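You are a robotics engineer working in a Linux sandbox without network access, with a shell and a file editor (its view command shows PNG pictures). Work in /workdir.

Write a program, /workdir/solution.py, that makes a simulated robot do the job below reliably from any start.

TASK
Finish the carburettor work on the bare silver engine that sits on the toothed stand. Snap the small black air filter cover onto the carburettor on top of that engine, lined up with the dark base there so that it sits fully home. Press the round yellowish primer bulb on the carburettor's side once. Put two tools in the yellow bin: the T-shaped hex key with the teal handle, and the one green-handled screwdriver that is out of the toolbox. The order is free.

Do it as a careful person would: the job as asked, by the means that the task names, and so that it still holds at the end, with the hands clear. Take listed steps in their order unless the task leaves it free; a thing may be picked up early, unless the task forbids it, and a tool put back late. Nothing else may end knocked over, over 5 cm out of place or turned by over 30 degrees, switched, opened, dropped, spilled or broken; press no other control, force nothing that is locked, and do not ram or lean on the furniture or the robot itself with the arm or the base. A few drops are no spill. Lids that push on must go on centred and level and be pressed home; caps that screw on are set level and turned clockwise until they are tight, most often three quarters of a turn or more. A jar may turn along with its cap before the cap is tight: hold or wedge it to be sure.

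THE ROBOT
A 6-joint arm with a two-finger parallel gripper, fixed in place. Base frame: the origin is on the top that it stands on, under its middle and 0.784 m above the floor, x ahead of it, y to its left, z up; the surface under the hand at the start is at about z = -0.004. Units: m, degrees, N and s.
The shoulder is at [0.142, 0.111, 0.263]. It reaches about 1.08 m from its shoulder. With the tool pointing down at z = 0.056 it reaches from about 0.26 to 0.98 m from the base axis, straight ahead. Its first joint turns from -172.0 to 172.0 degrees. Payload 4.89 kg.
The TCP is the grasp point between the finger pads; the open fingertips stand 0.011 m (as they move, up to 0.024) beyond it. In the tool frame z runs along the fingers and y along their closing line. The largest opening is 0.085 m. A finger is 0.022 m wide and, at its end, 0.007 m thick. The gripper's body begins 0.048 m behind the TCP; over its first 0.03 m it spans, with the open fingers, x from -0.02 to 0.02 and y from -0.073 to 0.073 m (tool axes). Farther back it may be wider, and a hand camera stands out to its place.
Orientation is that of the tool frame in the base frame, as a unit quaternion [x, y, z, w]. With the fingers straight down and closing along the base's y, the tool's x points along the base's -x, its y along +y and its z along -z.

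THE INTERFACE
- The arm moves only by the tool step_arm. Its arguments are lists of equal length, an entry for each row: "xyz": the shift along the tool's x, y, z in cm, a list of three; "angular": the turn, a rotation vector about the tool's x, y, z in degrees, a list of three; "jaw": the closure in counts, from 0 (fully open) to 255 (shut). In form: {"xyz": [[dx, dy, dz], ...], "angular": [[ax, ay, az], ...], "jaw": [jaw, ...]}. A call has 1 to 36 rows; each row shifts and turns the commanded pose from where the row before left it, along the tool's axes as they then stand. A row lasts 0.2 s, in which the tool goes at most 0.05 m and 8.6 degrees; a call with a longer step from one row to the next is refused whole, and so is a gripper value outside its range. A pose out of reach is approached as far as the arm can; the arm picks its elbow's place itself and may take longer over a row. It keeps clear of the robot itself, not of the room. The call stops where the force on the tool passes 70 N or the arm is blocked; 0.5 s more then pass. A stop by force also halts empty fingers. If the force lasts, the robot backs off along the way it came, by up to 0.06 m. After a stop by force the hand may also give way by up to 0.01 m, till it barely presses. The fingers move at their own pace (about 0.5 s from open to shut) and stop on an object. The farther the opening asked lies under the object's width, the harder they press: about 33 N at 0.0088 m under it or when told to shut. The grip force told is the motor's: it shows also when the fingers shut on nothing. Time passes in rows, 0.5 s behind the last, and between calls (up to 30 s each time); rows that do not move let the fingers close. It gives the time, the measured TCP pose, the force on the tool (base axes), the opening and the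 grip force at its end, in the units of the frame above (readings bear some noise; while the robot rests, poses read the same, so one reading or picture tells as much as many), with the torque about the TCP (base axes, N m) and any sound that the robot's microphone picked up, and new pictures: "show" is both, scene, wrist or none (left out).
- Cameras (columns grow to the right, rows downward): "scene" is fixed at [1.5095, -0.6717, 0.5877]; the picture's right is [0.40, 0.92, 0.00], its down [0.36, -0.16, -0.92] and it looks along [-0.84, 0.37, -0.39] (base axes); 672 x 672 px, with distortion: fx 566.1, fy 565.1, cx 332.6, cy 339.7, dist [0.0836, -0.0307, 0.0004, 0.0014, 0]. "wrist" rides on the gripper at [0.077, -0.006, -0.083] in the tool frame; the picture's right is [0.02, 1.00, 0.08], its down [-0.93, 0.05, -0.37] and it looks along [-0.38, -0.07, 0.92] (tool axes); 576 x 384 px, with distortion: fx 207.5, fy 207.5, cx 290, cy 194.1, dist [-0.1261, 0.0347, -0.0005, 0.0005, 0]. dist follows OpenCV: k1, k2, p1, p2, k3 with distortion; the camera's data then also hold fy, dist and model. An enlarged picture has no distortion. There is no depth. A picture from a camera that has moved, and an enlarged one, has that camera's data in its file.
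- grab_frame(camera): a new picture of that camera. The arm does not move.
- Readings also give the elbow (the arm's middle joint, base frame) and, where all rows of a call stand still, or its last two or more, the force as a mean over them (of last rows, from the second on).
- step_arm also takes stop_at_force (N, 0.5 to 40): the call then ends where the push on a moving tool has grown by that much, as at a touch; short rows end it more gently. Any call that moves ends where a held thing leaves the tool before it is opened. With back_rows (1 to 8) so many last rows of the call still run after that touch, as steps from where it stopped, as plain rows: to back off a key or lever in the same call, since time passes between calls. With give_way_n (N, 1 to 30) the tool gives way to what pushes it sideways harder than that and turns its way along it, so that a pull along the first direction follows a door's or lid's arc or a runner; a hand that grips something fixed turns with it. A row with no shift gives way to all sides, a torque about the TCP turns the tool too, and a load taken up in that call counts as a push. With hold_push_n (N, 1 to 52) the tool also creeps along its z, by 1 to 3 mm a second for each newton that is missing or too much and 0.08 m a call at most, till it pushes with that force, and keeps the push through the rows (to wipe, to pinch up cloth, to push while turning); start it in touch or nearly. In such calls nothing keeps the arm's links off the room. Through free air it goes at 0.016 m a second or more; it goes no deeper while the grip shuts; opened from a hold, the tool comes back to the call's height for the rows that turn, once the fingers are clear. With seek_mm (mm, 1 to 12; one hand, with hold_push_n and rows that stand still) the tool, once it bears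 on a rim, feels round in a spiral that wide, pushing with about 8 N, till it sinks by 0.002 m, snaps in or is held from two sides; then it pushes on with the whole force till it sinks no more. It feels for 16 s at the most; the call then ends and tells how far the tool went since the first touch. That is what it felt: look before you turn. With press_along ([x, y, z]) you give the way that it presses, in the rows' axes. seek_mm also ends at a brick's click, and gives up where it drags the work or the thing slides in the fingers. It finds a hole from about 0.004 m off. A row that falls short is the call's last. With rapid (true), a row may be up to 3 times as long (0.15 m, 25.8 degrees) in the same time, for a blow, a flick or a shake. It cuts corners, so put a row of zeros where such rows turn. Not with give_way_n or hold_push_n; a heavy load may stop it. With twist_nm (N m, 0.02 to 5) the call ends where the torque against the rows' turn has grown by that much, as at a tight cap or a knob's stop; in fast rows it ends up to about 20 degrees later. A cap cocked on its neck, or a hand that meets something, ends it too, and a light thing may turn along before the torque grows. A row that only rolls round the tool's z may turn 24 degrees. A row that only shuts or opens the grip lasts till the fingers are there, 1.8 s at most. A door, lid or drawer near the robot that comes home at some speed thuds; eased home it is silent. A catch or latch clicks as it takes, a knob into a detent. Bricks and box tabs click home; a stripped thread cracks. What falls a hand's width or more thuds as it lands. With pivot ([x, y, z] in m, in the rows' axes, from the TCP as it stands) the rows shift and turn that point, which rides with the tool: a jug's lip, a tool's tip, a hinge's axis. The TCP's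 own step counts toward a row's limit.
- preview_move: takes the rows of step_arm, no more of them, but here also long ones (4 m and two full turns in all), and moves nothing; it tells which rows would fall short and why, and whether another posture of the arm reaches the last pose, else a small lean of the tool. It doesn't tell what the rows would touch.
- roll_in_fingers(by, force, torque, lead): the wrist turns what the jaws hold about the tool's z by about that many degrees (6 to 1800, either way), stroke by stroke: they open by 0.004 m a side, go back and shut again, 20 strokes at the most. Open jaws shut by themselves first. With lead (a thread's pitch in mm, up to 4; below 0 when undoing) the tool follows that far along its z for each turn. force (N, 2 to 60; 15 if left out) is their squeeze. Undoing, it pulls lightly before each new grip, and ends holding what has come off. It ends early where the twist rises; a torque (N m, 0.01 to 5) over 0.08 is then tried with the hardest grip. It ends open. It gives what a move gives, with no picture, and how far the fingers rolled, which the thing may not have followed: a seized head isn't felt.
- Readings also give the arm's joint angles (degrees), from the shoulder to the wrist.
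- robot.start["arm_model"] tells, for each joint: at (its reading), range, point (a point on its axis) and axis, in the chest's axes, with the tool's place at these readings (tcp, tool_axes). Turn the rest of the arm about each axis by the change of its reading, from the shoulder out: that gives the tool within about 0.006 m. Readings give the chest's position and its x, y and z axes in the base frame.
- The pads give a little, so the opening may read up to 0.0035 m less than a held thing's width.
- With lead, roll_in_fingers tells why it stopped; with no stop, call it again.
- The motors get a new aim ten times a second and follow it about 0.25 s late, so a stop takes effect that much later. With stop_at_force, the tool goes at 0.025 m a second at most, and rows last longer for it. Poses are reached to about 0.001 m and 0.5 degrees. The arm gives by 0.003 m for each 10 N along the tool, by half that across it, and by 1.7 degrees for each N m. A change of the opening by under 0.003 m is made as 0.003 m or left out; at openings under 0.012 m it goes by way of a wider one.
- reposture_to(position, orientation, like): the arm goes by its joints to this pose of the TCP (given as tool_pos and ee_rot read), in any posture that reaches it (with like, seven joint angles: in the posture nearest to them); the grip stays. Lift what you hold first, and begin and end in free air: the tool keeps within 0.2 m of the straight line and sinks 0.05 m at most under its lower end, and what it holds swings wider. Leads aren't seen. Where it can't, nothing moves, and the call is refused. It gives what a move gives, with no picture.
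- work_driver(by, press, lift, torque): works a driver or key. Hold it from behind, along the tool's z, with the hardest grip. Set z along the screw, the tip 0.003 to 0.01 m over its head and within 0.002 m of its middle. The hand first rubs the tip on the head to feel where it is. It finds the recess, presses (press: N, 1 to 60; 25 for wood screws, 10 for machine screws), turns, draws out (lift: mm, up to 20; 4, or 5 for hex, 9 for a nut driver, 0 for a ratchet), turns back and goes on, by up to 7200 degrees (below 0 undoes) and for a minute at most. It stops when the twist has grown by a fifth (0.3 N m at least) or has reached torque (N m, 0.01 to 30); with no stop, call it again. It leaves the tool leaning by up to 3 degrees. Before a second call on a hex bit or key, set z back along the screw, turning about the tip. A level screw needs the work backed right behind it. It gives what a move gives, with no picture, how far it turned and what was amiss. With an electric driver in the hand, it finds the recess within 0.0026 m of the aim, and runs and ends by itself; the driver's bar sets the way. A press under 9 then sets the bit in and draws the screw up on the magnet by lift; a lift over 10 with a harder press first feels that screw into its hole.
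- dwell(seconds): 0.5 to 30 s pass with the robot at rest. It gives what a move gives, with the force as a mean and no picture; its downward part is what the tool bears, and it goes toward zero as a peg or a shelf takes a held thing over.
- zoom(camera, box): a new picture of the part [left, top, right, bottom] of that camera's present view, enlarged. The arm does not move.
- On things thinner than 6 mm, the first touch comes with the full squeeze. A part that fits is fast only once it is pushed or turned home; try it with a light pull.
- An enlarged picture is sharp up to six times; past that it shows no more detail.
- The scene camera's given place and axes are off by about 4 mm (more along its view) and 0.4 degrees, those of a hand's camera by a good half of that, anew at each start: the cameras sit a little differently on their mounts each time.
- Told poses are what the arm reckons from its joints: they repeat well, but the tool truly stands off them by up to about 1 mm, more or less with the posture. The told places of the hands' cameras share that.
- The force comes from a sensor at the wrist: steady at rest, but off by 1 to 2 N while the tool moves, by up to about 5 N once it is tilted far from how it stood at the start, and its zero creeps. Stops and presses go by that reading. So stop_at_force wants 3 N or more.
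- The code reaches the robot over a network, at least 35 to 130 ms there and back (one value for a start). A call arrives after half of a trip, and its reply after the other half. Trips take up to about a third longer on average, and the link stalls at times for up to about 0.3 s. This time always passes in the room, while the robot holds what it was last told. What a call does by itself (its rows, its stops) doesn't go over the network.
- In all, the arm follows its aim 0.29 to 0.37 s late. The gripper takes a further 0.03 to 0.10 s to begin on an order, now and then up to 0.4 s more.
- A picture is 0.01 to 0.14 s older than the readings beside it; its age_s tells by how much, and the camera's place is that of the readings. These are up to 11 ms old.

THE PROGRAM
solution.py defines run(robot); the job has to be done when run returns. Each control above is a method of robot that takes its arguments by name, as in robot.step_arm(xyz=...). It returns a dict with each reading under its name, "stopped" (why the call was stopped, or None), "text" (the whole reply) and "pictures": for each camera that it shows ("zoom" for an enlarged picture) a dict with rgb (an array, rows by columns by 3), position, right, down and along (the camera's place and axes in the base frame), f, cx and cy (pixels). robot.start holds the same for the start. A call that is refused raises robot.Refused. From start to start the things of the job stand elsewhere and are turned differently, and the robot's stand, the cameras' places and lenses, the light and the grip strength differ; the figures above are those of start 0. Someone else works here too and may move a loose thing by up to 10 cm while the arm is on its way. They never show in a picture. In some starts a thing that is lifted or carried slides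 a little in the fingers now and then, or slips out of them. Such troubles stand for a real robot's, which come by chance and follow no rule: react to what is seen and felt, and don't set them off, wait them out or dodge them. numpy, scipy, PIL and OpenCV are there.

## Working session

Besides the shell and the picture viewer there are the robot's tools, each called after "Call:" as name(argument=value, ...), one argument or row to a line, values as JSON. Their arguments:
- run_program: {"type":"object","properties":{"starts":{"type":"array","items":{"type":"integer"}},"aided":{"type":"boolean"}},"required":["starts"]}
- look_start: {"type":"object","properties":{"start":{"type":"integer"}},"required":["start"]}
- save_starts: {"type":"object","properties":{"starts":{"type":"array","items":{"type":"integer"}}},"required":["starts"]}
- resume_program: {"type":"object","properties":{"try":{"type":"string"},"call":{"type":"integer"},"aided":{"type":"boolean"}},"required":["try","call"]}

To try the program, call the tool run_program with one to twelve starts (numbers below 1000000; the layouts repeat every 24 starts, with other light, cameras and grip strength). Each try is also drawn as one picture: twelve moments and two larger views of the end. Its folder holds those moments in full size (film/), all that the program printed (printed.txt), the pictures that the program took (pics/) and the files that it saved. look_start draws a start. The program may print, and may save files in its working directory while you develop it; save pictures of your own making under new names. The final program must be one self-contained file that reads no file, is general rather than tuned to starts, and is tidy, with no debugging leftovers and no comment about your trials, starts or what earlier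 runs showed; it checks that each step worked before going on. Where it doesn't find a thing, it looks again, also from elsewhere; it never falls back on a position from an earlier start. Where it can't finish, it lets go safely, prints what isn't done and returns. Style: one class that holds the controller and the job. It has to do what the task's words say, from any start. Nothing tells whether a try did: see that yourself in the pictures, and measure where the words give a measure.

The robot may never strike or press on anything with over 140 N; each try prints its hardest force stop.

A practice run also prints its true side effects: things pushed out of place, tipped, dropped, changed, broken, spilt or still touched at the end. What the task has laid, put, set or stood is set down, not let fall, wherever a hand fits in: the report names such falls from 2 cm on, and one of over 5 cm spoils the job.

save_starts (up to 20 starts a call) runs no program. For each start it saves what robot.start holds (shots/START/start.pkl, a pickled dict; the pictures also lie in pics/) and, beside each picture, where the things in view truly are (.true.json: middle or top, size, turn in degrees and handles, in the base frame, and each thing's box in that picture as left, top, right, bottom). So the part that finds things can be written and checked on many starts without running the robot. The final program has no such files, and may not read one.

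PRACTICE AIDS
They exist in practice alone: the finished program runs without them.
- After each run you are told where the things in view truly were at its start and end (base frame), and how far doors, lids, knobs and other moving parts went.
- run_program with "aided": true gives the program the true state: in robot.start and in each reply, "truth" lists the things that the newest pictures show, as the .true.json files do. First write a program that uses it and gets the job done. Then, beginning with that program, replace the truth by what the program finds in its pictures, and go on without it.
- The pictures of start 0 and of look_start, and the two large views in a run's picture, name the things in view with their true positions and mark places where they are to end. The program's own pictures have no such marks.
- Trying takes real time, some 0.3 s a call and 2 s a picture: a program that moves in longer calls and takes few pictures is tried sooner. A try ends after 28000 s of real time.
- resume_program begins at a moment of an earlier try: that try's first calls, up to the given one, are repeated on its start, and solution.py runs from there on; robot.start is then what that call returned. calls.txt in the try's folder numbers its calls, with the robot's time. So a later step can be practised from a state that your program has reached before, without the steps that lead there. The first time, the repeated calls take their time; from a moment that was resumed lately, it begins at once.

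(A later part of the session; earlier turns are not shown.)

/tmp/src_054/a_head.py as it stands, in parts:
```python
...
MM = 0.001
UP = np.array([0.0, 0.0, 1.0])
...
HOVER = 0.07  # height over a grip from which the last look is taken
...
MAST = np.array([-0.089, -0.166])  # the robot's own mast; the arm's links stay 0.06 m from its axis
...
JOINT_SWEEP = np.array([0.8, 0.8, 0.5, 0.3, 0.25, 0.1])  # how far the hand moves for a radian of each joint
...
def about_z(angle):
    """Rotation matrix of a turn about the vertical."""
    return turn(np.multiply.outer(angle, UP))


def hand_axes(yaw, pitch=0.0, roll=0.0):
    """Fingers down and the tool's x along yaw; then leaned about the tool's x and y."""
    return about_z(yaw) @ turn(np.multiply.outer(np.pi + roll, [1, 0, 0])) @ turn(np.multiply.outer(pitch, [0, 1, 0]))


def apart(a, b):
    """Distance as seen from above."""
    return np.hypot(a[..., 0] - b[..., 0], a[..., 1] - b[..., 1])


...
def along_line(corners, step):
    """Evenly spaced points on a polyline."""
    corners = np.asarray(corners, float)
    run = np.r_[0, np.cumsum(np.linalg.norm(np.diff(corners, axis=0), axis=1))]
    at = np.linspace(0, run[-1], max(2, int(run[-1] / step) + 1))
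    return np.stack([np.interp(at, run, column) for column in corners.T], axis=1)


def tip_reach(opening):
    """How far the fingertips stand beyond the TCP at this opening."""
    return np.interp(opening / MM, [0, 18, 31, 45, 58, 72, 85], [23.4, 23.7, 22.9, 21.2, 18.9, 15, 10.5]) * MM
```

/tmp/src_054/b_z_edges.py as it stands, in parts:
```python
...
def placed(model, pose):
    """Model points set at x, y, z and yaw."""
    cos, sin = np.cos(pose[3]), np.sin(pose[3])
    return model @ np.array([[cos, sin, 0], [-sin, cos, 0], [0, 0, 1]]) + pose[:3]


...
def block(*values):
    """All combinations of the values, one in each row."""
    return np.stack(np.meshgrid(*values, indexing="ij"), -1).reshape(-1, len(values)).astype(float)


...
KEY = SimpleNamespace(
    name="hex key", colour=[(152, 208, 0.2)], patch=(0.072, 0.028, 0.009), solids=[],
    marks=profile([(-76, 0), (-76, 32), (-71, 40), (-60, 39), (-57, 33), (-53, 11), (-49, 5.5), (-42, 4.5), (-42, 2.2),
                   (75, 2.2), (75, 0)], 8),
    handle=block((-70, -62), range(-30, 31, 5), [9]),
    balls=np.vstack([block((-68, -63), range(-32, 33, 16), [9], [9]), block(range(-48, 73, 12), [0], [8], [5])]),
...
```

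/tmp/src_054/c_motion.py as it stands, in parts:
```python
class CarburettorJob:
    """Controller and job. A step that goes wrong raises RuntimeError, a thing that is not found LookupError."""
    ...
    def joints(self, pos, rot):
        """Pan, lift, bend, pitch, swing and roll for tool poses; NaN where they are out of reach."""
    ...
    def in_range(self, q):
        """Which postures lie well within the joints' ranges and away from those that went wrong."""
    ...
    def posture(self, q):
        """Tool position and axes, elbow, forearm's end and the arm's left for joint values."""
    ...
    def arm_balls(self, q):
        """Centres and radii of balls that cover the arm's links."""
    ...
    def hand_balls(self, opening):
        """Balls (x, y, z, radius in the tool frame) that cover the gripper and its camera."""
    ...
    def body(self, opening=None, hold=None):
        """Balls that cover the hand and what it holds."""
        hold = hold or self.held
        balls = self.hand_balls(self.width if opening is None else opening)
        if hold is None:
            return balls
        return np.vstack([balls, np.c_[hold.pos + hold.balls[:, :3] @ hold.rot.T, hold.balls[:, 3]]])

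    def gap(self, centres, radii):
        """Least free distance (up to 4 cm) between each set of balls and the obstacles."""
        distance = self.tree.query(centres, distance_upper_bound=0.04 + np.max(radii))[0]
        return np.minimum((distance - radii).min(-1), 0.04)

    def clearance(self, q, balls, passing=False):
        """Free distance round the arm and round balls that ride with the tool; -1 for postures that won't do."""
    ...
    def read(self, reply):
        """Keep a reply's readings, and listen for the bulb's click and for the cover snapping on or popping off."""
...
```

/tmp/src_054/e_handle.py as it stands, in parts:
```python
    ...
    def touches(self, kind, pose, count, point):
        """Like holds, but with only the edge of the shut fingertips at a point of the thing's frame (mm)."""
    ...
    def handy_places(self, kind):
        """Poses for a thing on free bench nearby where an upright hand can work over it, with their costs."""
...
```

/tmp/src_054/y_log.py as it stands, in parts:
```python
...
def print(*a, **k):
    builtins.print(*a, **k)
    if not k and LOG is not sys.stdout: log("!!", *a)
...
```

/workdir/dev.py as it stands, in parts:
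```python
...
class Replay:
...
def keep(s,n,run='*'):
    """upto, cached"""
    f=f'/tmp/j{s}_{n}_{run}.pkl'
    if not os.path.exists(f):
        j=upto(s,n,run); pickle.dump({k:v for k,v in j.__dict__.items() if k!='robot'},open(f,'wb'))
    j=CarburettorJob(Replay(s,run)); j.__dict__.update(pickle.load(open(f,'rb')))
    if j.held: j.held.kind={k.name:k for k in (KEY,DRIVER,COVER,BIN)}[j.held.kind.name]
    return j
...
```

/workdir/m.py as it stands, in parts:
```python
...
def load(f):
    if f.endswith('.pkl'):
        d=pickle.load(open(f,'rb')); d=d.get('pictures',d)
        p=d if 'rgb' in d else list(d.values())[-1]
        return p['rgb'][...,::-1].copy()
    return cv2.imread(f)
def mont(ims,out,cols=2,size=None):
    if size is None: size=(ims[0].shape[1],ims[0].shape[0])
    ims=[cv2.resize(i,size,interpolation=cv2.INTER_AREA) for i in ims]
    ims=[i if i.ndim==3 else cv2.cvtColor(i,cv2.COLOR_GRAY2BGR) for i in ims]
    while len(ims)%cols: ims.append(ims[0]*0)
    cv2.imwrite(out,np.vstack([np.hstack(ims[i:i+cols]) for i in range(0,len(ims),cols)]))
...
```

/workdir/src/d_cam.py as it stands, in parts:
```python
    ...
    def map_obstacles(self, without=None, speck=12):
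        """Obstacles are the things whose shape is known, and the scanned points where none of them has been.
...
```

View /workdir/runs/057_start335/pics/000_scene.png

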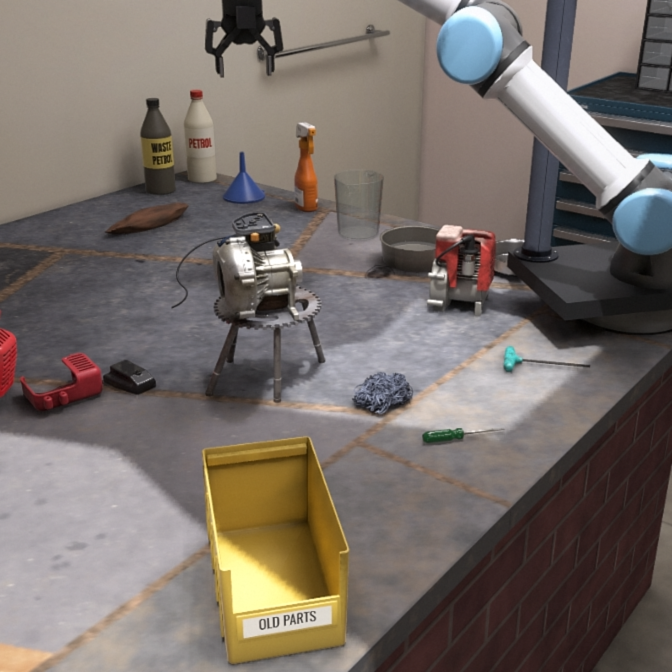

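```bash
cd /workdir; cat src/a_head.py | sed -n 1,80p; cat > /tmp/t.py <<'EOF'
exec(open('dev.py').read())
R=Replay(335,'057'); j=CarburettorJob(R)
print(R.start['joint angles'], j.pos, j.shoulder, R.start['elbow'])
q=j.joints(j.pos,j.rot); print(np.degrees(q))
arm,r=j.arm_balls(q[None]); print('mast',(apart(arm,MAST)-r).min()-0.06, j.clearance(q[None],j.body(),True))
goal=np.radians([-95.9742,60.9253,50.6017,8.4395,1.6302,-10.8539])
Q=along_line(np.array([q,goal])*JOINT_SWEEP,0.012)/JOINT_SWEEP
print(j.clearance(Q,j.body(),True).round(3))
import glob
for f in sorted(glob.glob('shots/*/start.pkl'),key=lambda f:int(f.split('/')[1])):
    s=pickle.load(open(f,'rb')); jj=CarburettorJob(SimpleNamespace(start=s)); q=jj.joints(jj.pos,jj.rot)
    print(f.split('/')[1], np.degrees(q).round(0), jj.clearance(q[None],jj.body(),True).round(3))
EOF
python /tmp/t.py
```

```text
"""Carburettor job: primer bulb pressed, two tools put into the yellow bin, air filter cover snapped on.

The hand's camera maps the bench in stereo, and each thing is located by fitting a model of its edges to a close-up.
Grips and ways are planned with a model of the arm, so that they keep clear of all that is on the map.
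A thing's pose is x, y, z and yaw; the tool's pose is a position and a matrix of its axes.
"""
from itertools import islice
from types import SimpleNamespace

import cv2
import numpy as np
from scipy import ndimage
from scipy.optimize import least_squares, minimize
from scipy.spatial import Delaunay, cKDTree
from scipy.spatial.transform import Rotation

MM = 0.001
UP = np.array([0.0, 0.0, 1.0])
FLAT = np.array([1.0, 1.0, 0.0])
HOVER = 0.07  # height over a grip from which the last look is taken
SNUG = 0.005  # how much the fingers stay open for the last of the way down to a thing
RELEASE = 0.012  # how much the fingers open to let go
MAST = np.array([-0.089, -0.166])  # the robot's own mast; the arm's links stay 0.06 m from its axis
STATIONS = np.radians(np.arange(-115, 81, 30))  # bearings at which the bench is scanned
DETOURS = [(0.25, 0.85), (0.35, 0.82), (0.4, 0.78), (0.4, 0.62), (0.5, 0.7), (0.5, 0.5)]  # the hand's height and reach
JOINT_SWEEP = np.array([0.8, 0.8, 0.5, 0.3, 0.25, 0.1])  # how far the hand moves for a radian of each joint


# ---------------------------------------------------------------- geometry

def unit(v):
    """Vectors scaled to length one."""
    return v / np.linalg.norm(v, axis=-1, keepdims=True)


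def turn(vector):
    """Rotation matrix of a rotation vector."""
    return Rotation.from_rotvec(vector).as_matrix()


def about_z(angle):
    """Rotation matrix of a turn about the vertical."""
    return turn(np.multiply.outer(angle, UP))


def hand_axes(yaw, pitch=0.0, roll=0.0):
    """Fingers down and the tool's x along yaw; then leaned about the tool's x and y."""
    return about_z(yaw) @ turn(np.multiply.outer(np.pi + roll, [1, 0, 0])) @ turn(np.multiply.outer(pitch, [0, 1, 0]))


def apart(a, b):
    """Distance as seen from above."""
    return np.hypot(a[..., 0] - b[..., 0], a[..., 1] - b[..., 1])


def heading(v):
    """Direction as seen from above."""
    return np.arctan2(v[..., 1], v[..., 0])


def along_line(corners, step):
    """Evenly spaced points on a polyline."""
    corners = np.asarray(corners, float)
    run = np.r_[0, np.cumsum(np.linalg.norm(np.diff(corners, axis=0), axis=1))]
    at = np.linspace(0, run[-1], max(2, int(run[-1] / step) + 1))
    return np.stack([np.interp(at, run, column) for column in corners.T], axis=1)


def tip_reach(opening):
    """How far the fingertips stand beyond the TCP at this opening."""
    return np.interp(opening / MM, [0, 18, 31, 45, 58, 72, 85], [23.4, 23.7, 22.9, 21.2, 18.9, 15, 10.5]) * MM


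[-127.0, 51.6, 0.0, 14.0, 65.6, 90.0, -127.0] [-0.3082 -0.7121  0.4461] [ 0.0601 -0.0002  0.263 ] [-0.1351, -0.27, 0.5271]
[-126.9775   38.4014   14.1185   -0.        0.     -126.9775]
mast -0.005951722767521039 [-0.006]
[-0.006 -0.007 -0.008 -0.009 -0.01  -0.011 -0.012 -0.013 -0.013 -0.014 -0.014 -0.015 -0.015 -0.015 -0.016 -0.016 -0.016 -0.016 -0.016 -0.016 -0.015 -0.015 -0.015 -0.014 -0.014 -0.013 -0.013 -0.012
 -0.012 -0.011 -0.01  -0.009 -0.008 -0.007 -0.006 -0.005 -0.004 -0.003 -0.002 -0.001  0.001  0.002  0.003  0.005  0.006  0.007  0.009  0.01   0.012  0.013  0.014  0.016  0.017  0.019  0.02 ]
0 [-36. 107.  99.   0.   0. -36.] [0.04]
1 [-87. 102. 101.   0.  -0. -87.] [0.04]
2 [-46. 103.  95.   0.  -0. -46.] [0.04]
3 [-35.  98. 101.   0.   0. -35.] [0.04]
4 [-30.  91.  88.   0.   0. -30.] [0.04]
5 [-85.  86.  86.   0.   0. -85.] [0.04]
6 [-82.  96. 100.   0.   0. -82.] [0.04]
7 [-80.  99.  90.  -0.  -0. -79.] [0.04]
8 [-32.  94.  86.   0.   0. -32.] [0.04]
9 [-18.  90.  82.   0.   0. -18.] [0.04]
10 [-112.   94.   82.   -0.    0. -112.] [-0.017]
11 [-79. 101.  96.   0.   0. -79.] [0.04]
12 [-36.  99.  98.   0.   0. -36.] [0.04]
13 [-13. 104. 103.   0.   0. -13.] [0.04]
14 [-32.  90.  90.   0.  -0. -32.] [0.04]
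15 [-78.  87.  88.  -0.   0. -77.] [0.04]
16 [-22.  95.  97.   0.   0. -22.] [0.04]
17 [-27.  87.  87.   0.   0. -27.] [0.04]
18 [-100.   96.   87.   -0.    0. -100.] [0.023]
19 [-89.  85.  81.   0.   0. -89.] [0.04]
20 [-15.  91.  85.   0.   0. -15.] [0.04]
21 [-23.  81.  83.   0.   0. -23.] [0.04]
22 [ -2. 100. 100.  -0.  -0.  -2.] [0.04]
23 [-99.  93.  82.  -0.   0. -99.] [0.026]
24 [-51.  89.  91.   0.   0. -52.] [0.04]
25 [-76.  99.  89.  -0.   0. -76.] [0.04]
34 [-68.  82.  80.  -0.   0. -68.] [0.04]
42 [-103.   83.   83.   -0.    0. -103.] [0.012]
47 [-64.  88.  84.   0.   0. -64.] [0.04]
48 [-95.  97.  97.   0.  -0. -95.] [0.039]
```

```bash
cd /workdir && cat src/e_handle.py; ./lg.sh 057 330 200 | head -40
```

```text
    # ------------------------------------------------------------ handling

    def holds(self, kind, pose, count, goal=None):
        """Ways to grip a thing at a pose that also reach a goal, the best first.

        A hold's pos and rot are the thing's frame in that of the tool.
        """
        goal = pose if goal is None else goal
        if kind is BIN:
            x, y, z = self.bin_size / MM * [0.5, 0.5, 1] - [3, 3, 0]
            grips = [(side * x, share * y, 90, 4, 0.6 * abs(share), z - 26)
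                     for side, share in block((-1, 1), np.linspace(-0.7, 0.7, 5))]
            grips += [(share * x, -y, 0, 4, 0.3, 0.56 * z - 25) for share in (-0.4, 0, 0.4)]
            balls = np.c_[BIN.walls[::7] * self.bin_size / BIN.size, np.full(len(BIN.walls[::7]), 8)]
        else:
            grips, balls = [(*grip, 1 if kind is COVER else 2) for grip in kind.grips], kind.balls
        flip, pitch, roll = np.radians(block((0, 180), range(-60, 61, 6), range(-kind.cant, kind.cant + 1, 8))).T
        slant = abs(np.sin(roll))
        self.map_obstacles(without=None if kind is BIN else kind)
        found = []
        for x, y, way, width, cost, height in grips:
            width, rot = width * MM, hand_axes(np.radians(way) + flip, pitch, roll)
            opening = width + (0.03 if kind is BIN else 0.014 if kind is COVER else 0.018)
            pad = block(np.linspace(-11, 11, 9), [0], np.linspace(-20, 0, 9)) * MM + tip_reach(width) * UP
            pad = pad @ rot.swapaxes(1, 2)
            touching = pad[..., 2:] < pad[..., 2:].min(1, keepdims=True) + 0.01
            pos = [x * MM, y * MM, 0] - (pad * touching).sum(1) / touching.sum(1)
            pos[:, 2] = height * MM - pad[..., 2].min(1) + slant * (width + SNUG) / 2
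            rise = np.outer(slant * (opening - width - SNUG) / 2, UP)
            body = self.hand_balls(opening)
            bulky = body[body[:, 3] > 0.0075]
            aloft = ((pos + rise)[:, 2:] + rot[:, 2] @ bulky[:, :3].T - bulky[:, 3]).min(1) > 0.005
            arrives = self.in_range(self.joints(placed(pos, goal) + HOVER * UP, about_z(goal[3]) @ rot))
            fit = np.flatnonzero(aloft & arrives)
            costs = cost + 1.2 * abs(pitch) + 3 * abs(roll)
            best, totals = self.rank(placed(pos + rise, pose)[fit], about_z(pose[3]) @ rot[fit], costs[fit], body,
                                     HOVER * UP, least=-0.002, count=count)
            for i, total in zip(fit[best], totals):
                fork = 0.003 + 0.023 * slant[i] if kind is BIN and slant[i] else 0  # shut fingers would tip the bin
                found.append(SimpleNamespace(kind=kind, pos=-pos[i] @ rot[i], rot=rot[i].T, balls=balls * MM,
                                             width=width, opening=opening, closing=fork, rise=rise[i], cost=total))
        self.map_obstacles(without=kind)
        return sorted(found, key=lambda hold: hold.cost)[:count]

    def touches(self, kind, pose, count, point):
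        """Like holds, but with only the edge of the shut fingertips at a point of the thing's frame (mm)."""
        yaw, pitch = np.radians(block(range(0, 360, 10), range(6, 61, 6))).T
        rot = hand_axes(yaw, pitch)
        pos = np.multiply(point, MM) - rot @ [-0.011, 0, tip_reach(0)]
        self.map_obstacles(without=kind)
        best = self.rank(placed(pos, pose), about_z(pose[3]) @ rot, pitch, self.hand_balls(0), HOVER * UP, count=count)
        return [SimpleNamespace(kind=kind, pos=-pos[i] @ rot[i], rot=rot[i].T, balls=kind.balls * MM, opening=0,
                                cost=total) for i, total in zip(*best)]

    @staticmethod
    def hand_for(hold, pose):
        """The tool's position and axes that bring a held thing to a pose."""
        rot = about_z(pose[..., 3]) @ hold.rot.T
        return pose[..., :3] - rot @ hold.pos, rot

    def last_look(self, kind):
        """Make sure that a thing has not been moved. Light may fool this look, so a place found twice stands."""
        pose = self.poses[kind.name]
        seen = self.check_bin() if kind is BIN else self.locate(kind, pose, 0.02)
        if seen is not None and apart(seen, pose) < 0.01 and np.cos(seen[3] - pose[3]) > 0.98:
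            self.note(kind, seen)
        elif apart(pose, self.doubted) > 0.005:
            self.doubted = pose
            self.find(kind)
            raise RuntimeError(f"the {kind.name} seems to have been moved")
        return self.poses[kind.name]

    def take(self, hold):
        """Grip a thing, after a last look from just over it."""
        kind = hold.kind
        pose = self.poses[kind.name]
        pos, rot = self.hand_for(hold, pose)
        self.map_obstacles()
        if self.clearance(self.joints(pos + HOVER * UP, rot)[None], self.body())[0] < 0.005:
            self.set_jaw(hold.opening)
        self.travel(pos + HOVER * UP, rot)
        seen = self.last_look(kind)
        pos, rot = self.hand_for(hold, seen)
        self.opening = hold.opening
        self.slide(pos + HOVER * UP, rot, settle=2)
        if self.slide(pos + hold.rise, step=0.005, stop_at_force=6) and self.true_pos[2] > pos[2] + 0.005:
            self.barred.append(self.joints(pos, rot))
            raise RuntimeError(f"the fingers met something over the {kind.name}")
        self.set_jaw(hold.width + SNUG + hold.closing)
        self.trim(pos, rot)
        self.set_jaw(hold.closing)
        self.rest()
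        log("gripped", kind.name, self.width, self.force, self.reply["gripper_force"], self.true_pos - pos)
        if not max(0.3 * hold.width, hold.width - 0.008) < self.width < hold.width + hold.closing + 0.01:
            self.set_jaw(hold.opening)
            raise RuntimeError(f"the fingers missed the {kind.name}")
        self.held, hold.gripped = hold, self.width
        if seen[2] < self.table + 0.1:
            self.sources[kind.name] = seen
        self.map_obstacles()

    def lift(self, height):
        """Rise by up to so much, as far as the arm reaches."""
        heights = np.linspace(0.005, height, 12)
        reached = self.joints(self.pos + heights[:, None] * UP, np.stack([self.rot] * len(heights)))[:, 2] > 0.2
        self.slide(self.pos + heights[reached].max(initial=0.005) * UP, settle=0)

    def put_down(self, pos, slack=0.012):
        """Lower the held thing to about pos until it is borne, and open the fingers."""
        hold = self.held
        if not self.slide(pos + 0.006 * UP, step=0.005, settle=2, stop_at_force=7) or self.true_pos[2] < pos[2] + slack:
            self.press_on(-UP, 5, self.true_pos[2] - pos[2] + 0.008)
        log("put down", hold.kind.name, self.true_pos - pos, self.force)
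        if self.true_pos[2] > pos[2] + slack:
            self.barred.append(self.joints(pos, self.rot))
            raise RuntimeError(f"the {hold.kind.name} met something on its way down")
        resting = pos if self.true_pos[2] < pos[2] + 0.012 else self.true_pos
        self.release((resting + self.rot @ hold.pos)[2])

    def release(self, height):
        """Open the fingers round a thing that has come to rest at a height."""
        hold, self.held = self.held, None
        pos, rot = self.true_pos + self.true_rot @ hold.pos, self.true_rot @ hold.rot
        self.note(hold.kind, np.r_[pos[:2], height, heading(rot[:, 0])])
        self.slide(self.pos * FLAT + (self.true_pos[2] + 0.5 * MM) * UP, settle=0)
        self.set_jaw(hold.opening if hold.kind is BIN else self.width + RELEASE)

    def berth(self, hold):
        """The best tool pose for setting a held tool on the bin's floor, as position, axes and cost; or None."""
        yaw, tip, roll = block(np.radians(range(0, 360, 10)), (0, -0.12, 0.12, -0.24, 0.24), (0, -0.15, 0.15)).T
        rot = about_z(yaw) @ turn(np.c_[roll, tip, 0 * tip]) @ hold.rot.T
        balls = self.body(hold.width + RELEASE, hold)
        centres, radii = balls[:, :3] @ rot.swapaxes(1, 2), balls[:, 3:]
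        height = BIN.floor - (centres - radii)[..., 2].min(1)
        fall = height + rot[:, 2] @ (hold.pos + hold.rot @ np.r_[hold.kind.grips[0][:2], 8] * MM) - 0.008 - BIN.floor
        under = (centres - radii)[..., 2:] + height[:, None, None] - 0.012
        inner = self.bin_size[:2] / 2 - 0.008
        low = np.where(under < self.bin_size[2] * np.array([1, 0.56]), radii - centres[..., :2], -1).max(1) - inner
        high = inner - np.where(under < self.bin_size[2], radii + centres[..., :2], -1).max(1)
        play = (high - low) / 2
        fitting = np.flatnonzero((fall < 0.015) & (play > 0).all(1))
        x, y, index = block(np.linspace(-1, 1, 5), np.linspace(-1, 1, 7), fitting).T
        index, pose = index.astype(int), self.poses[BIN.name]
        pos = placed(np.c_[(low + play)[index] + np.c_[x, y] * np.maximum(play[index] - 0.006, 0), height[index]], pose)
        cramped = np.maximum(1 - play.min(1) / 0.008, 0)
        cost = (60 * fall + abs(roll) + abs(tip) + cramped)[index] + 0.1 * (x ** 2 + y ** 2)
        rot = about_z(pose[3]) @ rot[index]
        for best, total in zip(*self.rank(pos, rot, cost, balls, (self.bin_size[2] + 0.02) * UP, 0.01, -0.002)):
            return pos[best], rot[best], total
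        return None

    def check_bin(self):
        """The bin's pose if its outline is still where it was, else None."""
        view, pose = self.picture(), self.poses[BIN.name]

        def place(points):
            return placed(points * self.bin_size / BIN.size, pose)

        outline = project(view, place(visible_edges(BIN, view, place).mean(1)))
        off = ndimage.map_coordinates(yellow_depth(view, pose), outline.T[::-1], order=1)
        log("check bin", len(off), np.mean(abs(off) < 0.006), np.mean(abs(off) < 0.009))
        return pose if np.sum(abs(off) < 0.009) >= 0.6 * len(off) else None

    def shifts(self, holds, goals, cost):
        """For each hold that allows it, the best way to slide a thing to one of some poses, with its cost."""
        for hold in holds:
            start = self.hand_for(hold, self.poses[hold.kind.name])[0]
            pos, rot = self.hand_for(hold, goals)
            reached = np.flatnonzero(self.in_range(self.joints(pos + HOVER * UP, rot)))
            pos, rot, balls = pos[reached], rot[reached], self.body(hold.opening, hold)
            for best, total in zip(*self.rank(pos, rot, cost[reached], balls, start - pos, 0.015, -0.002)):
                yield total + hold.cost, hold, pos[best], rot[best]

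    def plan_shift(self, kind, holds, goals, cost):
        """The cheapest way to slide a thing to one of some poses: a hold, and the tool's pose at the end."""
        for speck in (12, 25, 50):
            self.map_obstacles(kind, speck)
            if plans := list(islice(self.shifts(holds, goals, cost), 6)):
                log("shift", kind.name, speck, [(round(p[0], 2), p[2] - self.hand_for(p[1], self.poses[kind.name])[0]) for p in sorted(plans, key=lambda p: p[0])[:1]][0])
                return min(plans, key=lambda plan: plan[0])[1:]
        self.map_obstacles()
        raise RuntimeError(f"no way to slide the {kind.name}")

    def handy_places(self, kind):
        """Poses for a thing on free bench nearby where an upright hand can work over it, with their costs."""
        pose = self.poses[kind.name]
        length, way = block(np.arange(0.04, 0.35, 0.02), np.radians(range(0, 360, 10))).T
        moves = length[:, None] * about_z(way)[..., 0]
        covered = moves[:, None, :2] + self.known[kind.name][::9, :2]
        self.map_obstacles(without=kind)
        span = 0.05 if kind is BIN else 0.025
        pos = moves[:, None] + placed(block((-span, span), (-span, span), (0.05, 0.18)), pose)
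        rot = hand_axes(heading(self.shoulder - pos).ravel()).reshape(*pos.shape, 3)
        free = np.minimum(self.clearance(self.joints(pos, rot), self.hand_balls(0.03)).min(1), 0.03)
        cost = 4 * length - 15 * free
        for name in set(self.known) - {kind.name, *self.in_bin()}:
            cost += 8 * np.maximum(0.09 - cKDTree(self.known[name][:, :2]).query(covered)[0].min(1), 0)
        good = (free > 0) & self.on_bench(covered, self.known[kind.name]).all(1)
        return (pose + np.c_[moves, 0 * way])[good], cost[good]

    def move_bin(self, goals, cost, goal=None):
        """Take the bin by a wall and slide it to the cheapest of some poses."""
        pose = self.poses[BIN.name]
        hold, pos, rot = self.plan_shift(BIN, self.holds(BIN, pose, 60, goal), goals, cost)
        if abs(unit(pos - self.hand_for(hold, pose)[0]) @ rot[:, 1]) < 0.7:  # a loose fork would run along the wall
            hold.closing = max(hold.closing - 0.003, 0)
        self.take(hold)
        if self.bin_home is None:
            self.bin_home = pose
        self.slide(self.pos + 0.002 * UP, settle=0)
        self.slide(pos + 0.002 * UP, rot, step=0.012)
        self.slide(self.pos - 0.002 * UP)
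        self.release(self.table)
        self.lift(HOVER)

    def drag(self, start, rot, move):
        """Draw a small thing along with the fingertips on its top, for as long as they stay on it."""
        self.travel(start + HOVER * UP, rot)
        stopped = self.slide(start + 0.005 * UP, step=0.005, settle=2, stop_at_force=6)
        if not stopped and self.press_on(-UP, 4, 0.032, MM):
            for piece in np.diff(along_line([start, start + move], 0.03), axis=0):
                if self.slide(self.pos + piece, step=0.008, settle=2) or not self.press_on(-UP, 3, 0.003, MM):
                    break

    def hook(self, kind, move):
        """Pull a small thing part of a way, from as far behind it as the fingers get. Tells whether they got there."""
        pose = self.poses[kind.name]
        way, move = unit(move) @ about_z(pose[3]), unit(move) * (min(np.linalg.norm(move), 0.08) + 0.025)
        rear = np.max((kind.top - kind.balls[:, :3]) @ way + kind.balls[:, 3])
        for beyond, height in ((30, 4), (12, 8), (-4, 14)):
            holds = self.touches(kind, pose, 30, kind.top * FLAT - (rear + beyond) * way + height * UP)
            for _, _, end, rot in self.shifts(holds, pose + np.r_[move, 0][None], np.zeros(1)):
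                start = end - move
                self.travel(start + HOVER * UP, rot)
                if not self.slide(start + 0.026 * UP, step=0.005, settle=2, stop_at_force=6):
                    self.press_on(-UP, 2, 0.025, 2 * MM)
                    log("hooked", beyond, self.true_pos - start, self.force - self.free_force, rot[:, 2])
                    self.slide(self.pos + move, step=0.005, stop_at_force=12)
                log("pulled", self.true_pos - end, self.force - self.free_force)
                return True
        return False

    def draw_nearer(self, kind):
        """Slide a small thing to where it is easier to take."""
        pose = self.poses[kind.name]
        hold, end, rot = self.plan_shift(kind, self.touches(kind, pose, 30, kind.top), *self.handy_places(kind))
        start = self.hand_for(hold, pose)[0]
        self.set_jaw(0)
        if not (kind is COVER and self.hook(kind, end - start)):  # the cover's top is smooth
            self.drag(start, rot, end - start)
            log("dragged", self.true_pos - end, self.force)
        self.lose(kind.name)
        self.lift(HOVER)

[29] base [ 0.35   -0.8042  0.2811  4.0191] 1.0949
[31] base [ 0.3487 -0.804   0.2815  4.0202] 1.329
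[33] base [ 0.3494 -0.8047  0.2813  4.0226] 1.3263
[35] base [ 0.3502 -0.8038  0.2812  4.0214] 1.4587
[35] mount [ 0.1894 -1.2477  0.5095 -1.4154  0.3962 -1.3924] res 0.6238
[44] table -0.0076 -0.007
[49] bulb True 6.7314 0.0072 -0.2094
[51] no route [-84.3432  30.591   20.7473   8.5764   8.4248  45.8293] [-124.7753  141.6312  132.5823    8.7632    7.4127   75.7935] -inf
[51] no route [-84.3432  30.591   20.7473   8.5764   8.4248  45.8293] [-126.8916  141.9766  132.6008    8.4851    7.7301 -166.3173] -inf
[51] cramped route [-84.3432  30.591   20.7473   8.5764   8.4248  45.8293] [-95.6915 129.6306 129.9732   8.8071  -7.3604 -76.2591] -0.0029
[51] cramped route [-84.3432  30.591   20.7473   8.5764   8.4248  45.8293] [-95.6915 129.6306 129.9732   8.8071  -7.3604 -76.2591] -0.0029
[56] bin [ 0.0996 -0.3274 -0.007   1.4413] [0.1451 0.2381 0.122 ] 1.4415
[56] plan hex key 0.6146 ((0.12566370614359174), ([-0.0297,  0.    ,  0.0265]), ([ 0.1045, -0.    , -0.9945]))
[56] cramped route [-93.0452 136.359  132.7786   8.4598  -7.7577 -73.6199] [ -98.9331   29.5608   45.4752   22.697     3.265  -158.2777] -0.0187
[56] cramped route [-93.0452 136.359  132.7786   8.4598  -7.7577 -73.6199] [ -98.9331   29.5608   45.4752   22.697     3.265  -158.2777] -0.0187
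[62] hex key [ 0.0329 -1.1084 -0.007   4.4012] 0.9531
[62] plan hex key inf None
[62] !! Trying again: no way to slide the hex key.
[64] plan hex key 0.6146 ((0.12566370614359174), ([-0.0297,  0.    ,  0.0265]), ([ 0.1045, -0.    , -0.9945]))
[69] hex key [ 0.0339 -1.1084 -0.007   4.3878] 1.1112
[69] plan hex key inf None
[69] !! Trying again: no way to slide the hex key.
[71] plan hex key 0.6146 ((0.12566370614359174), ([-0.0297,  0.    ,  0.0265]), ([ 0.1045, -0.    , -0.9945]))
[76] hex key [ 0.034  -1.1086 -0.007   4.3888] 1.1155
[76] plan hex key inf None
[76] !! Trying again: no way to slide the hex key.
[78] plan hex key 0.6146 ((0.12566370614359174), ([-0.0297,  0.    ,  0.0265]), ([ 0.1045, -0.    , -0.9945]))
[83] hex key [ 0.0341 -1.1085 -0.007   4.3877] 1.1064
[83] plan hex key inf None
[83] !! Trying again: no way to slide the hex key.
[85] plan hex key 0.6146 ((0.12566370614359174), ([-0.0297,  0.    ,  0.0265]), ([ 0.1045, -0.    , -0.9945]))
[90] hex key [ 0.0343 -1.1088 -0.007   4.388 ] 1.1166
[90] plan hex key inf None
[90] !! Trying again: no way to slide the hex key.
[92] plan hex key 0.6146 ((0.12566370614359174), ([-0.0297,  0.    ,  0.0265]), ([ 0.1045, -0.    , -0.9945]))
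[97] hex key [ 0.034  -1.1085 -0.007   4.3877] 1.1138
[97] plan hex key inf None
[97] !! Trying again: no way to slide the hex key.
[97] plan screwdriver 0.5027 ((0.5026548245743669), ([-0.0296, -0.    ,  0.0281]), ([-0.4067,  0.    , -0.9135]))
[102] screwdriver [ 0.1439 -0.7298 -0.007   3.738 ] 1.1392
```

```bash
cd /workdir && sed -n 80,200p src/a_head.py
```

```text
(no output)
```

```bash
cd /workdir && grep -n "KEY = \|DRIVER = \|COVER = " -A9 src/b_z_edges.py | head -70; cat > /tmp/t.py <<'EOF'
exec(open('dev.py').read())
j=keep(330,62,'057')
pose=j.poses[KEY.name]; print(pose,j.shoulder,apart(pose,j.shoulder), KEY.top)
print('top',placed(np.array(KEY.top)*MM,pose))
H=j.touches(KEY,pose,30,KEY.top); print(len(H))
yaw, pitch = np.radians(block(range(0, 360, 10), range(6, 91, 6))).T
rot = hand_axes(yaw, pitch)
for pt in (KEY.top,(0,0,10),(-40,0,6),(40,0,6)):
    pos = np.multiply(pt, MM) - rot @ [-0.011, 0, tip_reach(0)]
    P=placed(pos,pose); Rr=about_z(pose[3])@rot
    ok=j.in_range(j.joints(P,Rr)); ok2=j.in_range(j.joints(P+HOVER*UP,Rr))
    c=j.clearance(j.joints(P,Rr),j.hand_balls(0))
    print(pt,ok.sum(),(ok&ok2).sum(),np.degrees(pitch[ok]).min(initial=99),c.max())
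g,c=j.handy_places(KEY); print(len(g))
R=Replay(330,'057')
ims=[c[2]['pictures'][k]['rgb'][...,::-1].copy() for c in R.calls[56:62] for k in c[2].get('pictures',{})]
mont(ims[-2:],'v/a.png',2,(864,576))
EOF
python /tmp/t.py
```

```text
171:COVER = SimpleNamespace(
172-    name="air filter cover", step=2,
173-    marks=edges([loop([(0, -17.9, 3.6)], 31.3),
174-                 2.3 * about_z(np.radians(range(0, 361, 60)))[..., 0] + (0, -17.9, 31.3)], 0.7),
175-    solids=[np.vstack([loop(COVER_PLAN, 0), loop(COVER_PLAN, 11.2), loop(COVER_PLAN - [0, 0, 2], 13.2)])[::3],
176-            np.vstack([frame(-18, 18, -41.2, 38.8, 3, 13.4), frame(-18, 18, -23, 38.8, 3, 24.3),
177-                       frame(-16, 16, -23, 36.8, 1, 26.3)])[::3]],
178-    plan=edges([loop(COVER_PLAN, 10), loop([(0, -18.5, 7)], 25), *[[(x, -15, 22), (x, 36, 22)] for x in (-17, 17)]]),
179-    balls=np.array([(side * x, y, 12, 12) for x, y in [(21, 31), (19, 16), (17, 1), (13, -15), (10, -31)]
180-                    for side in (1, -1)]),
--
183:UPTURNED_COVER = SimpleNamespace(solids=[], marks=edges([loop(COVER_PLAN - [0, 0, 1], 26.3), loop([(0, -17.9, 7)], 3)]))
184-
185-GREEN_OR_TEAL = [(95, 208, 0.2)]  # in the light of the yellow bin the two handles look alike
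186:KEY = SimpleNamespace(
187-    name="hex key", colour=[(152, 208, 0.2)], patch=(0.072, 0.028, 0.009), solids=[],
188-    marks=profile([(-76, 0), (-76, 32), (-71, 40), (-60, 39), (-57, 33), (-53, 11), (-49, 5.5), (-42, 4.5), (-42, 2.2),
189-                   (75, 2.2), (75, 0)], 8),
190-    handle=block((-70, -62), range(-30, 31, 5), [9]),
191-    balls=np.vstack([block((-68, -63), range(-32, 33, 16), [9], [9]), block(range(-48, 73, 12), [0], [8], [5])]),
192-    grips=[(-28, 0, 0, 4, 0), (-66, 22, 90, 20, 0.6), (-66, -22, 90, 20, 0.6), (20, 0, 0, 4, 0.7), (58, 0, 0, 4, 1.1)],
193-    cant=16, top=(-66, 0, 17))
194-
195:DRIVER = SimpleNamespace(
196-    name="screwdriver", colour=[(105, 162, 0.27)], patch=(0.058, 0.016, 0.009), solids=[],
197-    marks=profile([(-67, 0), (-66, 5), (-59, 9), (-22, 9), (-16, 6.5), (-11, 8.5), (-5, 8.5), (-1, 5), (-1, 2.4),
198-                   (66, 2.4), (66, 0)], 8),
199-    handle=block(range(-58, -5, 4), (-4, 4), [8]),
200-    balls=np.vstack([block(range(-58, -7, 10), [0], [9], [9]), block(range(4, 65, 12), [0], [8], [4])]),
201-    grips=[(-35, 0, 0, 17, 0), (20, 0, 0, 4, 0.7), (45, 0, 0, 4, 1.1)], cant=16, top=(-35, 0, 18))
202-
203-BIN = SimpleNamespace(
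204-    name="yellow bin", colour=[(35, 66, 0.42), (29, 66, 0.6)], patch=(0.25, 0.17, 0.085),
[ 0.0329 -1.1084 -0.007   4.4012] [0.06   0.     0.2631] 1.1087134668389067 (-66, 0, 17)
top [ 0.0531 -1.0456  0.01  ]
0
(-66, 0, 17) 12 12 42.0 0.021700701082568233
(0, 0, 10) 0 0 99.0 -1.0
(-40, 0, 6) 0 0 99.0 -1.0
(40, 0, 6) 0 0 99.0 -1.0
19
```

```bash
cd /workdir && cat >> /tmp/t.py <<'EOF'
yaw, pitch = np.radians(block(range(0, 360, 5), range(6, 91, 3))).T
rot = hand_axes(yaw, pitch)
pos = np.multiply(KEY.top, MM) - rot @ [-0.011, 0, tip_reach(0)]
P=placed(pos,pose); Rr=about_z(pose[3])@rot
j.map_obstacles(without=KEY)
q=j.joints(P,Rr); ok=np.isfinite(q).all(1)
for i in np.flatnonzero(ok):
    qq=q[i][None]; balls=j.hand_balls(0); p,r=j.posture(qq)[:2]; hand=p[:,None]+balls[:,:3]@r.swapaxes(1,2); arm,rad=j.arm_balls(qq)
    print(np.degrees([yaw[i],pitch[i]]).round(0),np.degrees(q[i]).round(0),j.in_range(q[i]),'table',((arm[...,2]-rad).min()-j.table).round(3),'hand',j.gap(hand,balls[:,3]).round(3),'arm',j.gap(arm,rad+0.009).round(3))
EOF
python /tmp/t.py | tail -n +9 | awk 'NR%3==0' | head -90
```

```text
[ 0. 45.] [ -96.    1.   21.   44.   -9. -171.] False table 0.084 hand [0.04] arm [0.021]
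[ 0. 54.] [ -95.    0.   26.   53.  -10. -173.] False table 0.044 hand [0.029] arm [-0.004]
[ 0. 63.] [ -95.   -4.   24.   62.  -12. -174.] False table 0.001 hand [0.01] arm [-0.029]
[ 0. 72.] [ -95.  -11.   15.   72.  -13. -176.] False table -0.043 hand [-0.003] arm [-0.054]
[ 5. 39.] [ -97.   -0.   15.   39.   -4. -175.] False table 0.096 hand [0.04] arm [0.009]
[ 5. 48.] [ -97.    2.   26.   48.   -5. -176.] False table 0.071 hand [0.04] arm [0.015]
[ 5. 57.] [ -96.    0.   29.   57.   -5. -176.] False table 0.029 hand [0.028] arm [-0.006]
[ 5. 66.] [ -96.   -4.   26.   66.   -6. -177.] False table -0.014 hand [0.01] arm [-0.036]
[ 5. 75.] [ -96.  -12.   16.   75.   -6. -178.] False table -0.058 hand [0.002] arm [-0.041]
[10. 39.] [ -98.    1.   18.   39.   -0. -180.] False table 0.096 hand [0.04] arm [-0.002]
[10. 48.] [ -98.    3.   28.   48.   -0. -180.] False table 0.07 hand [0.04] arm [0.012]
[10. 57.] [ -98.    1.   31.   57.   -0. -180.] False table 0.029 hand [0.029] arm [0.002]
[10. 66.] [ -98.   -3.   29.   66.   -0. -180.] False table -0.014 hand [0.01] arm [-0.023]
[10. 75.] [ -98.  -10.   20.   75.   -0. -180.] False table -0.058 hand [0.004] arm [-0.026]
[15. 39.] [-99.   2.  19.  39.   4. 175.] False table 0.096 hand [0.04] arm [-0.011]
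[15. 48.] [-99.   4.  29.  48.   4. 176.] False table 0.071 hand [0.04] arm [0.001]
[15. 57.] [-99.   2.  32.  57.   5. 177.] False table 0.029 hand [0.03] arm [0.012]
[15. 66.] [-99.  -2.  30.  66.   6. 177.] False table -0.014 hand [0.012] arm [-0.007]
[15. 75.] [-99.  -9.  22.  75.   6. 178.] False table -0.058 hand [0.006] arm [-0.009]
[20. 36.] [-99.  -0.  13.  35.   7. 171.] False table 0.101 hand [0.04] arm [-0.023]
[20. 45.] [-100.    4.   27.   44.    8.  171.] False table 0.084 hand [0.04] arm [-0.014]
[20. 54.] [-100.    3.   32.   53.   10.  173.] False table 0.044 hand [0.04] arm [0.008]
[20. 63.] [-101.   -0.   32.   62.   11.  174.] False table 0.001 hand [0.023] arm [0.015]
[20. 72.] [-101.   -6.   26.   72.   12.  176.] False table -0.043 hand [0.015] arm [0.004]
[20. 81.] [-101.  -18.    8.   81.   13.  178.] False table -0.087 hand [0.009] arm [-0.062]
[25. 42.] [-101.    3.   24.   41.   12.  167.] True table 0.092 hand [0.04] arm [-0.027]
[25. 51.] [-101.    3.   31.   50.   14.  168.] False table 0.058 hand [0.04] arm [-0.007]
[25. 60.] [-102.    1.   32.   59.   16.  170.] False table 0.016 hand [0.036] arm [0.026]
[25. 69.] [-102.   -4.   28.   68.   18.  173.] False table -0.028 hand [0.027] arm [0.018]
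[25. 78.] [-103.  -13.   16.   77.   19.  176.] False table -0.073 hand [0.019] arm [-0.03]
[30. 39.] [-101.    1.   18.   37.   14.  161.] True table 0.096 hand [0.04] arm [-0.039]
[30. 48.] [-102.    3.   28.   45.   18.  163.] True table 0.074 hand [0.04] arm [-0.02]
[30. 57.] [-103.    2.   31.   54.   21.  166.] True table 0.031 hand [0.04] arm [0.013]
[30. 66.] [-103.   -3.   28.   64.   23.  169.] False table -0.013 hand [0.04] arm [0.031]
[30. 75.] [-104.  -11.   18.   73.   25.  173.] False table -0.058 hand [0.032] arm [-0.013]
[35. 39.] [-102.    0.   15.   35.   18.  157.] True table 0.096 hand [0.04] arm [-0.045]
[35. 48.] [-103.    3.   26.   44.   22.  159.] True table 0.075 hand [0.04] arm [-0.02]
[35. 57.] [-104.    1.   29.   53.   26.  162.] True table 0.033 hand [0.04] arm [0.015]
[35. 66.] [-105.   -4.   26.   62.   29.  166.] True table -0.012 hand [0.04] arm [0.035]
[35. 75.] [-105.  -13.   13.   72.   31.  171.] False table -0.057 hand [0.04] arm [-0.03]
[40. 45.] [-104.    1.   21.   39.   24.  153.] True table 0.087 hand [0.04] arm [-0.03]
[40. 54.] [-105.    1.   26.   48.   29.  156.] True table 0.05 hand [0.04] arm [0.005]
[40. 63.] [-106.   -3.   24.   57.   33.  161.] True table 0.005 hand [0.04] arm [0.039]
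[40. 72.] [-106.  -12.   13.   67.   36.  166.] False table -0.041 hand [0.04] arm [-0.023]
[45. 48.] [-105.    0.   20.   40.   30.  149.] True table 0.081 hand [0.04] arm [-0.019]
[45. 57.] [-106.   -2.   22.   48.   35.  153.] True table 0.038 hand [0.04] arm [0.02]
[45. 66.] [-107.   -8.   16.   58.   40.  158.] True table -0.008 hand [0.04] arm [0.007]
[50. 48.] [-106.   -2.   14.   37.   33.  144.] False table 0.081 hand [0.04] arm [-0.014]
[50. 57.] [-107.   -4.   17.   45.   39.  148.] True table 0.042 hand [0.04] arm [0.023]
[50. 66.] [-108.  -13.    5.   55.   45.  154.] False table -0.005 hand [0.04] arm [-0.03]
[55. 57.] [-108.   -8.    7.   42.   43.  142.] False table 0.046 hand [0.04] arm [0.003]
[350.  51.] [ -93.   -4.   14.   48.  -19. -164.] False table 0.06 hand [0.033] arm [0.003]
[350.  60.] [ -92.   -8.   13.   57.  -22. -167.] False table 0.017 hand [0.013] arm [-0.032]
[355.  45.] [ -95.   -1.   16.   44.  -13. -167.] True table 0.086 hand [0.04] arm [0.02]
[355.  54.] [ -94.   -2.   21.   52.  -15. -169.] False table 0.044 hand [0.027] arm [-0.006]
[355.  63.] [ -94.   -6.   19.   62.  -17. -171.] False table 0.001 hand [0.005] arm [-0.038]
```

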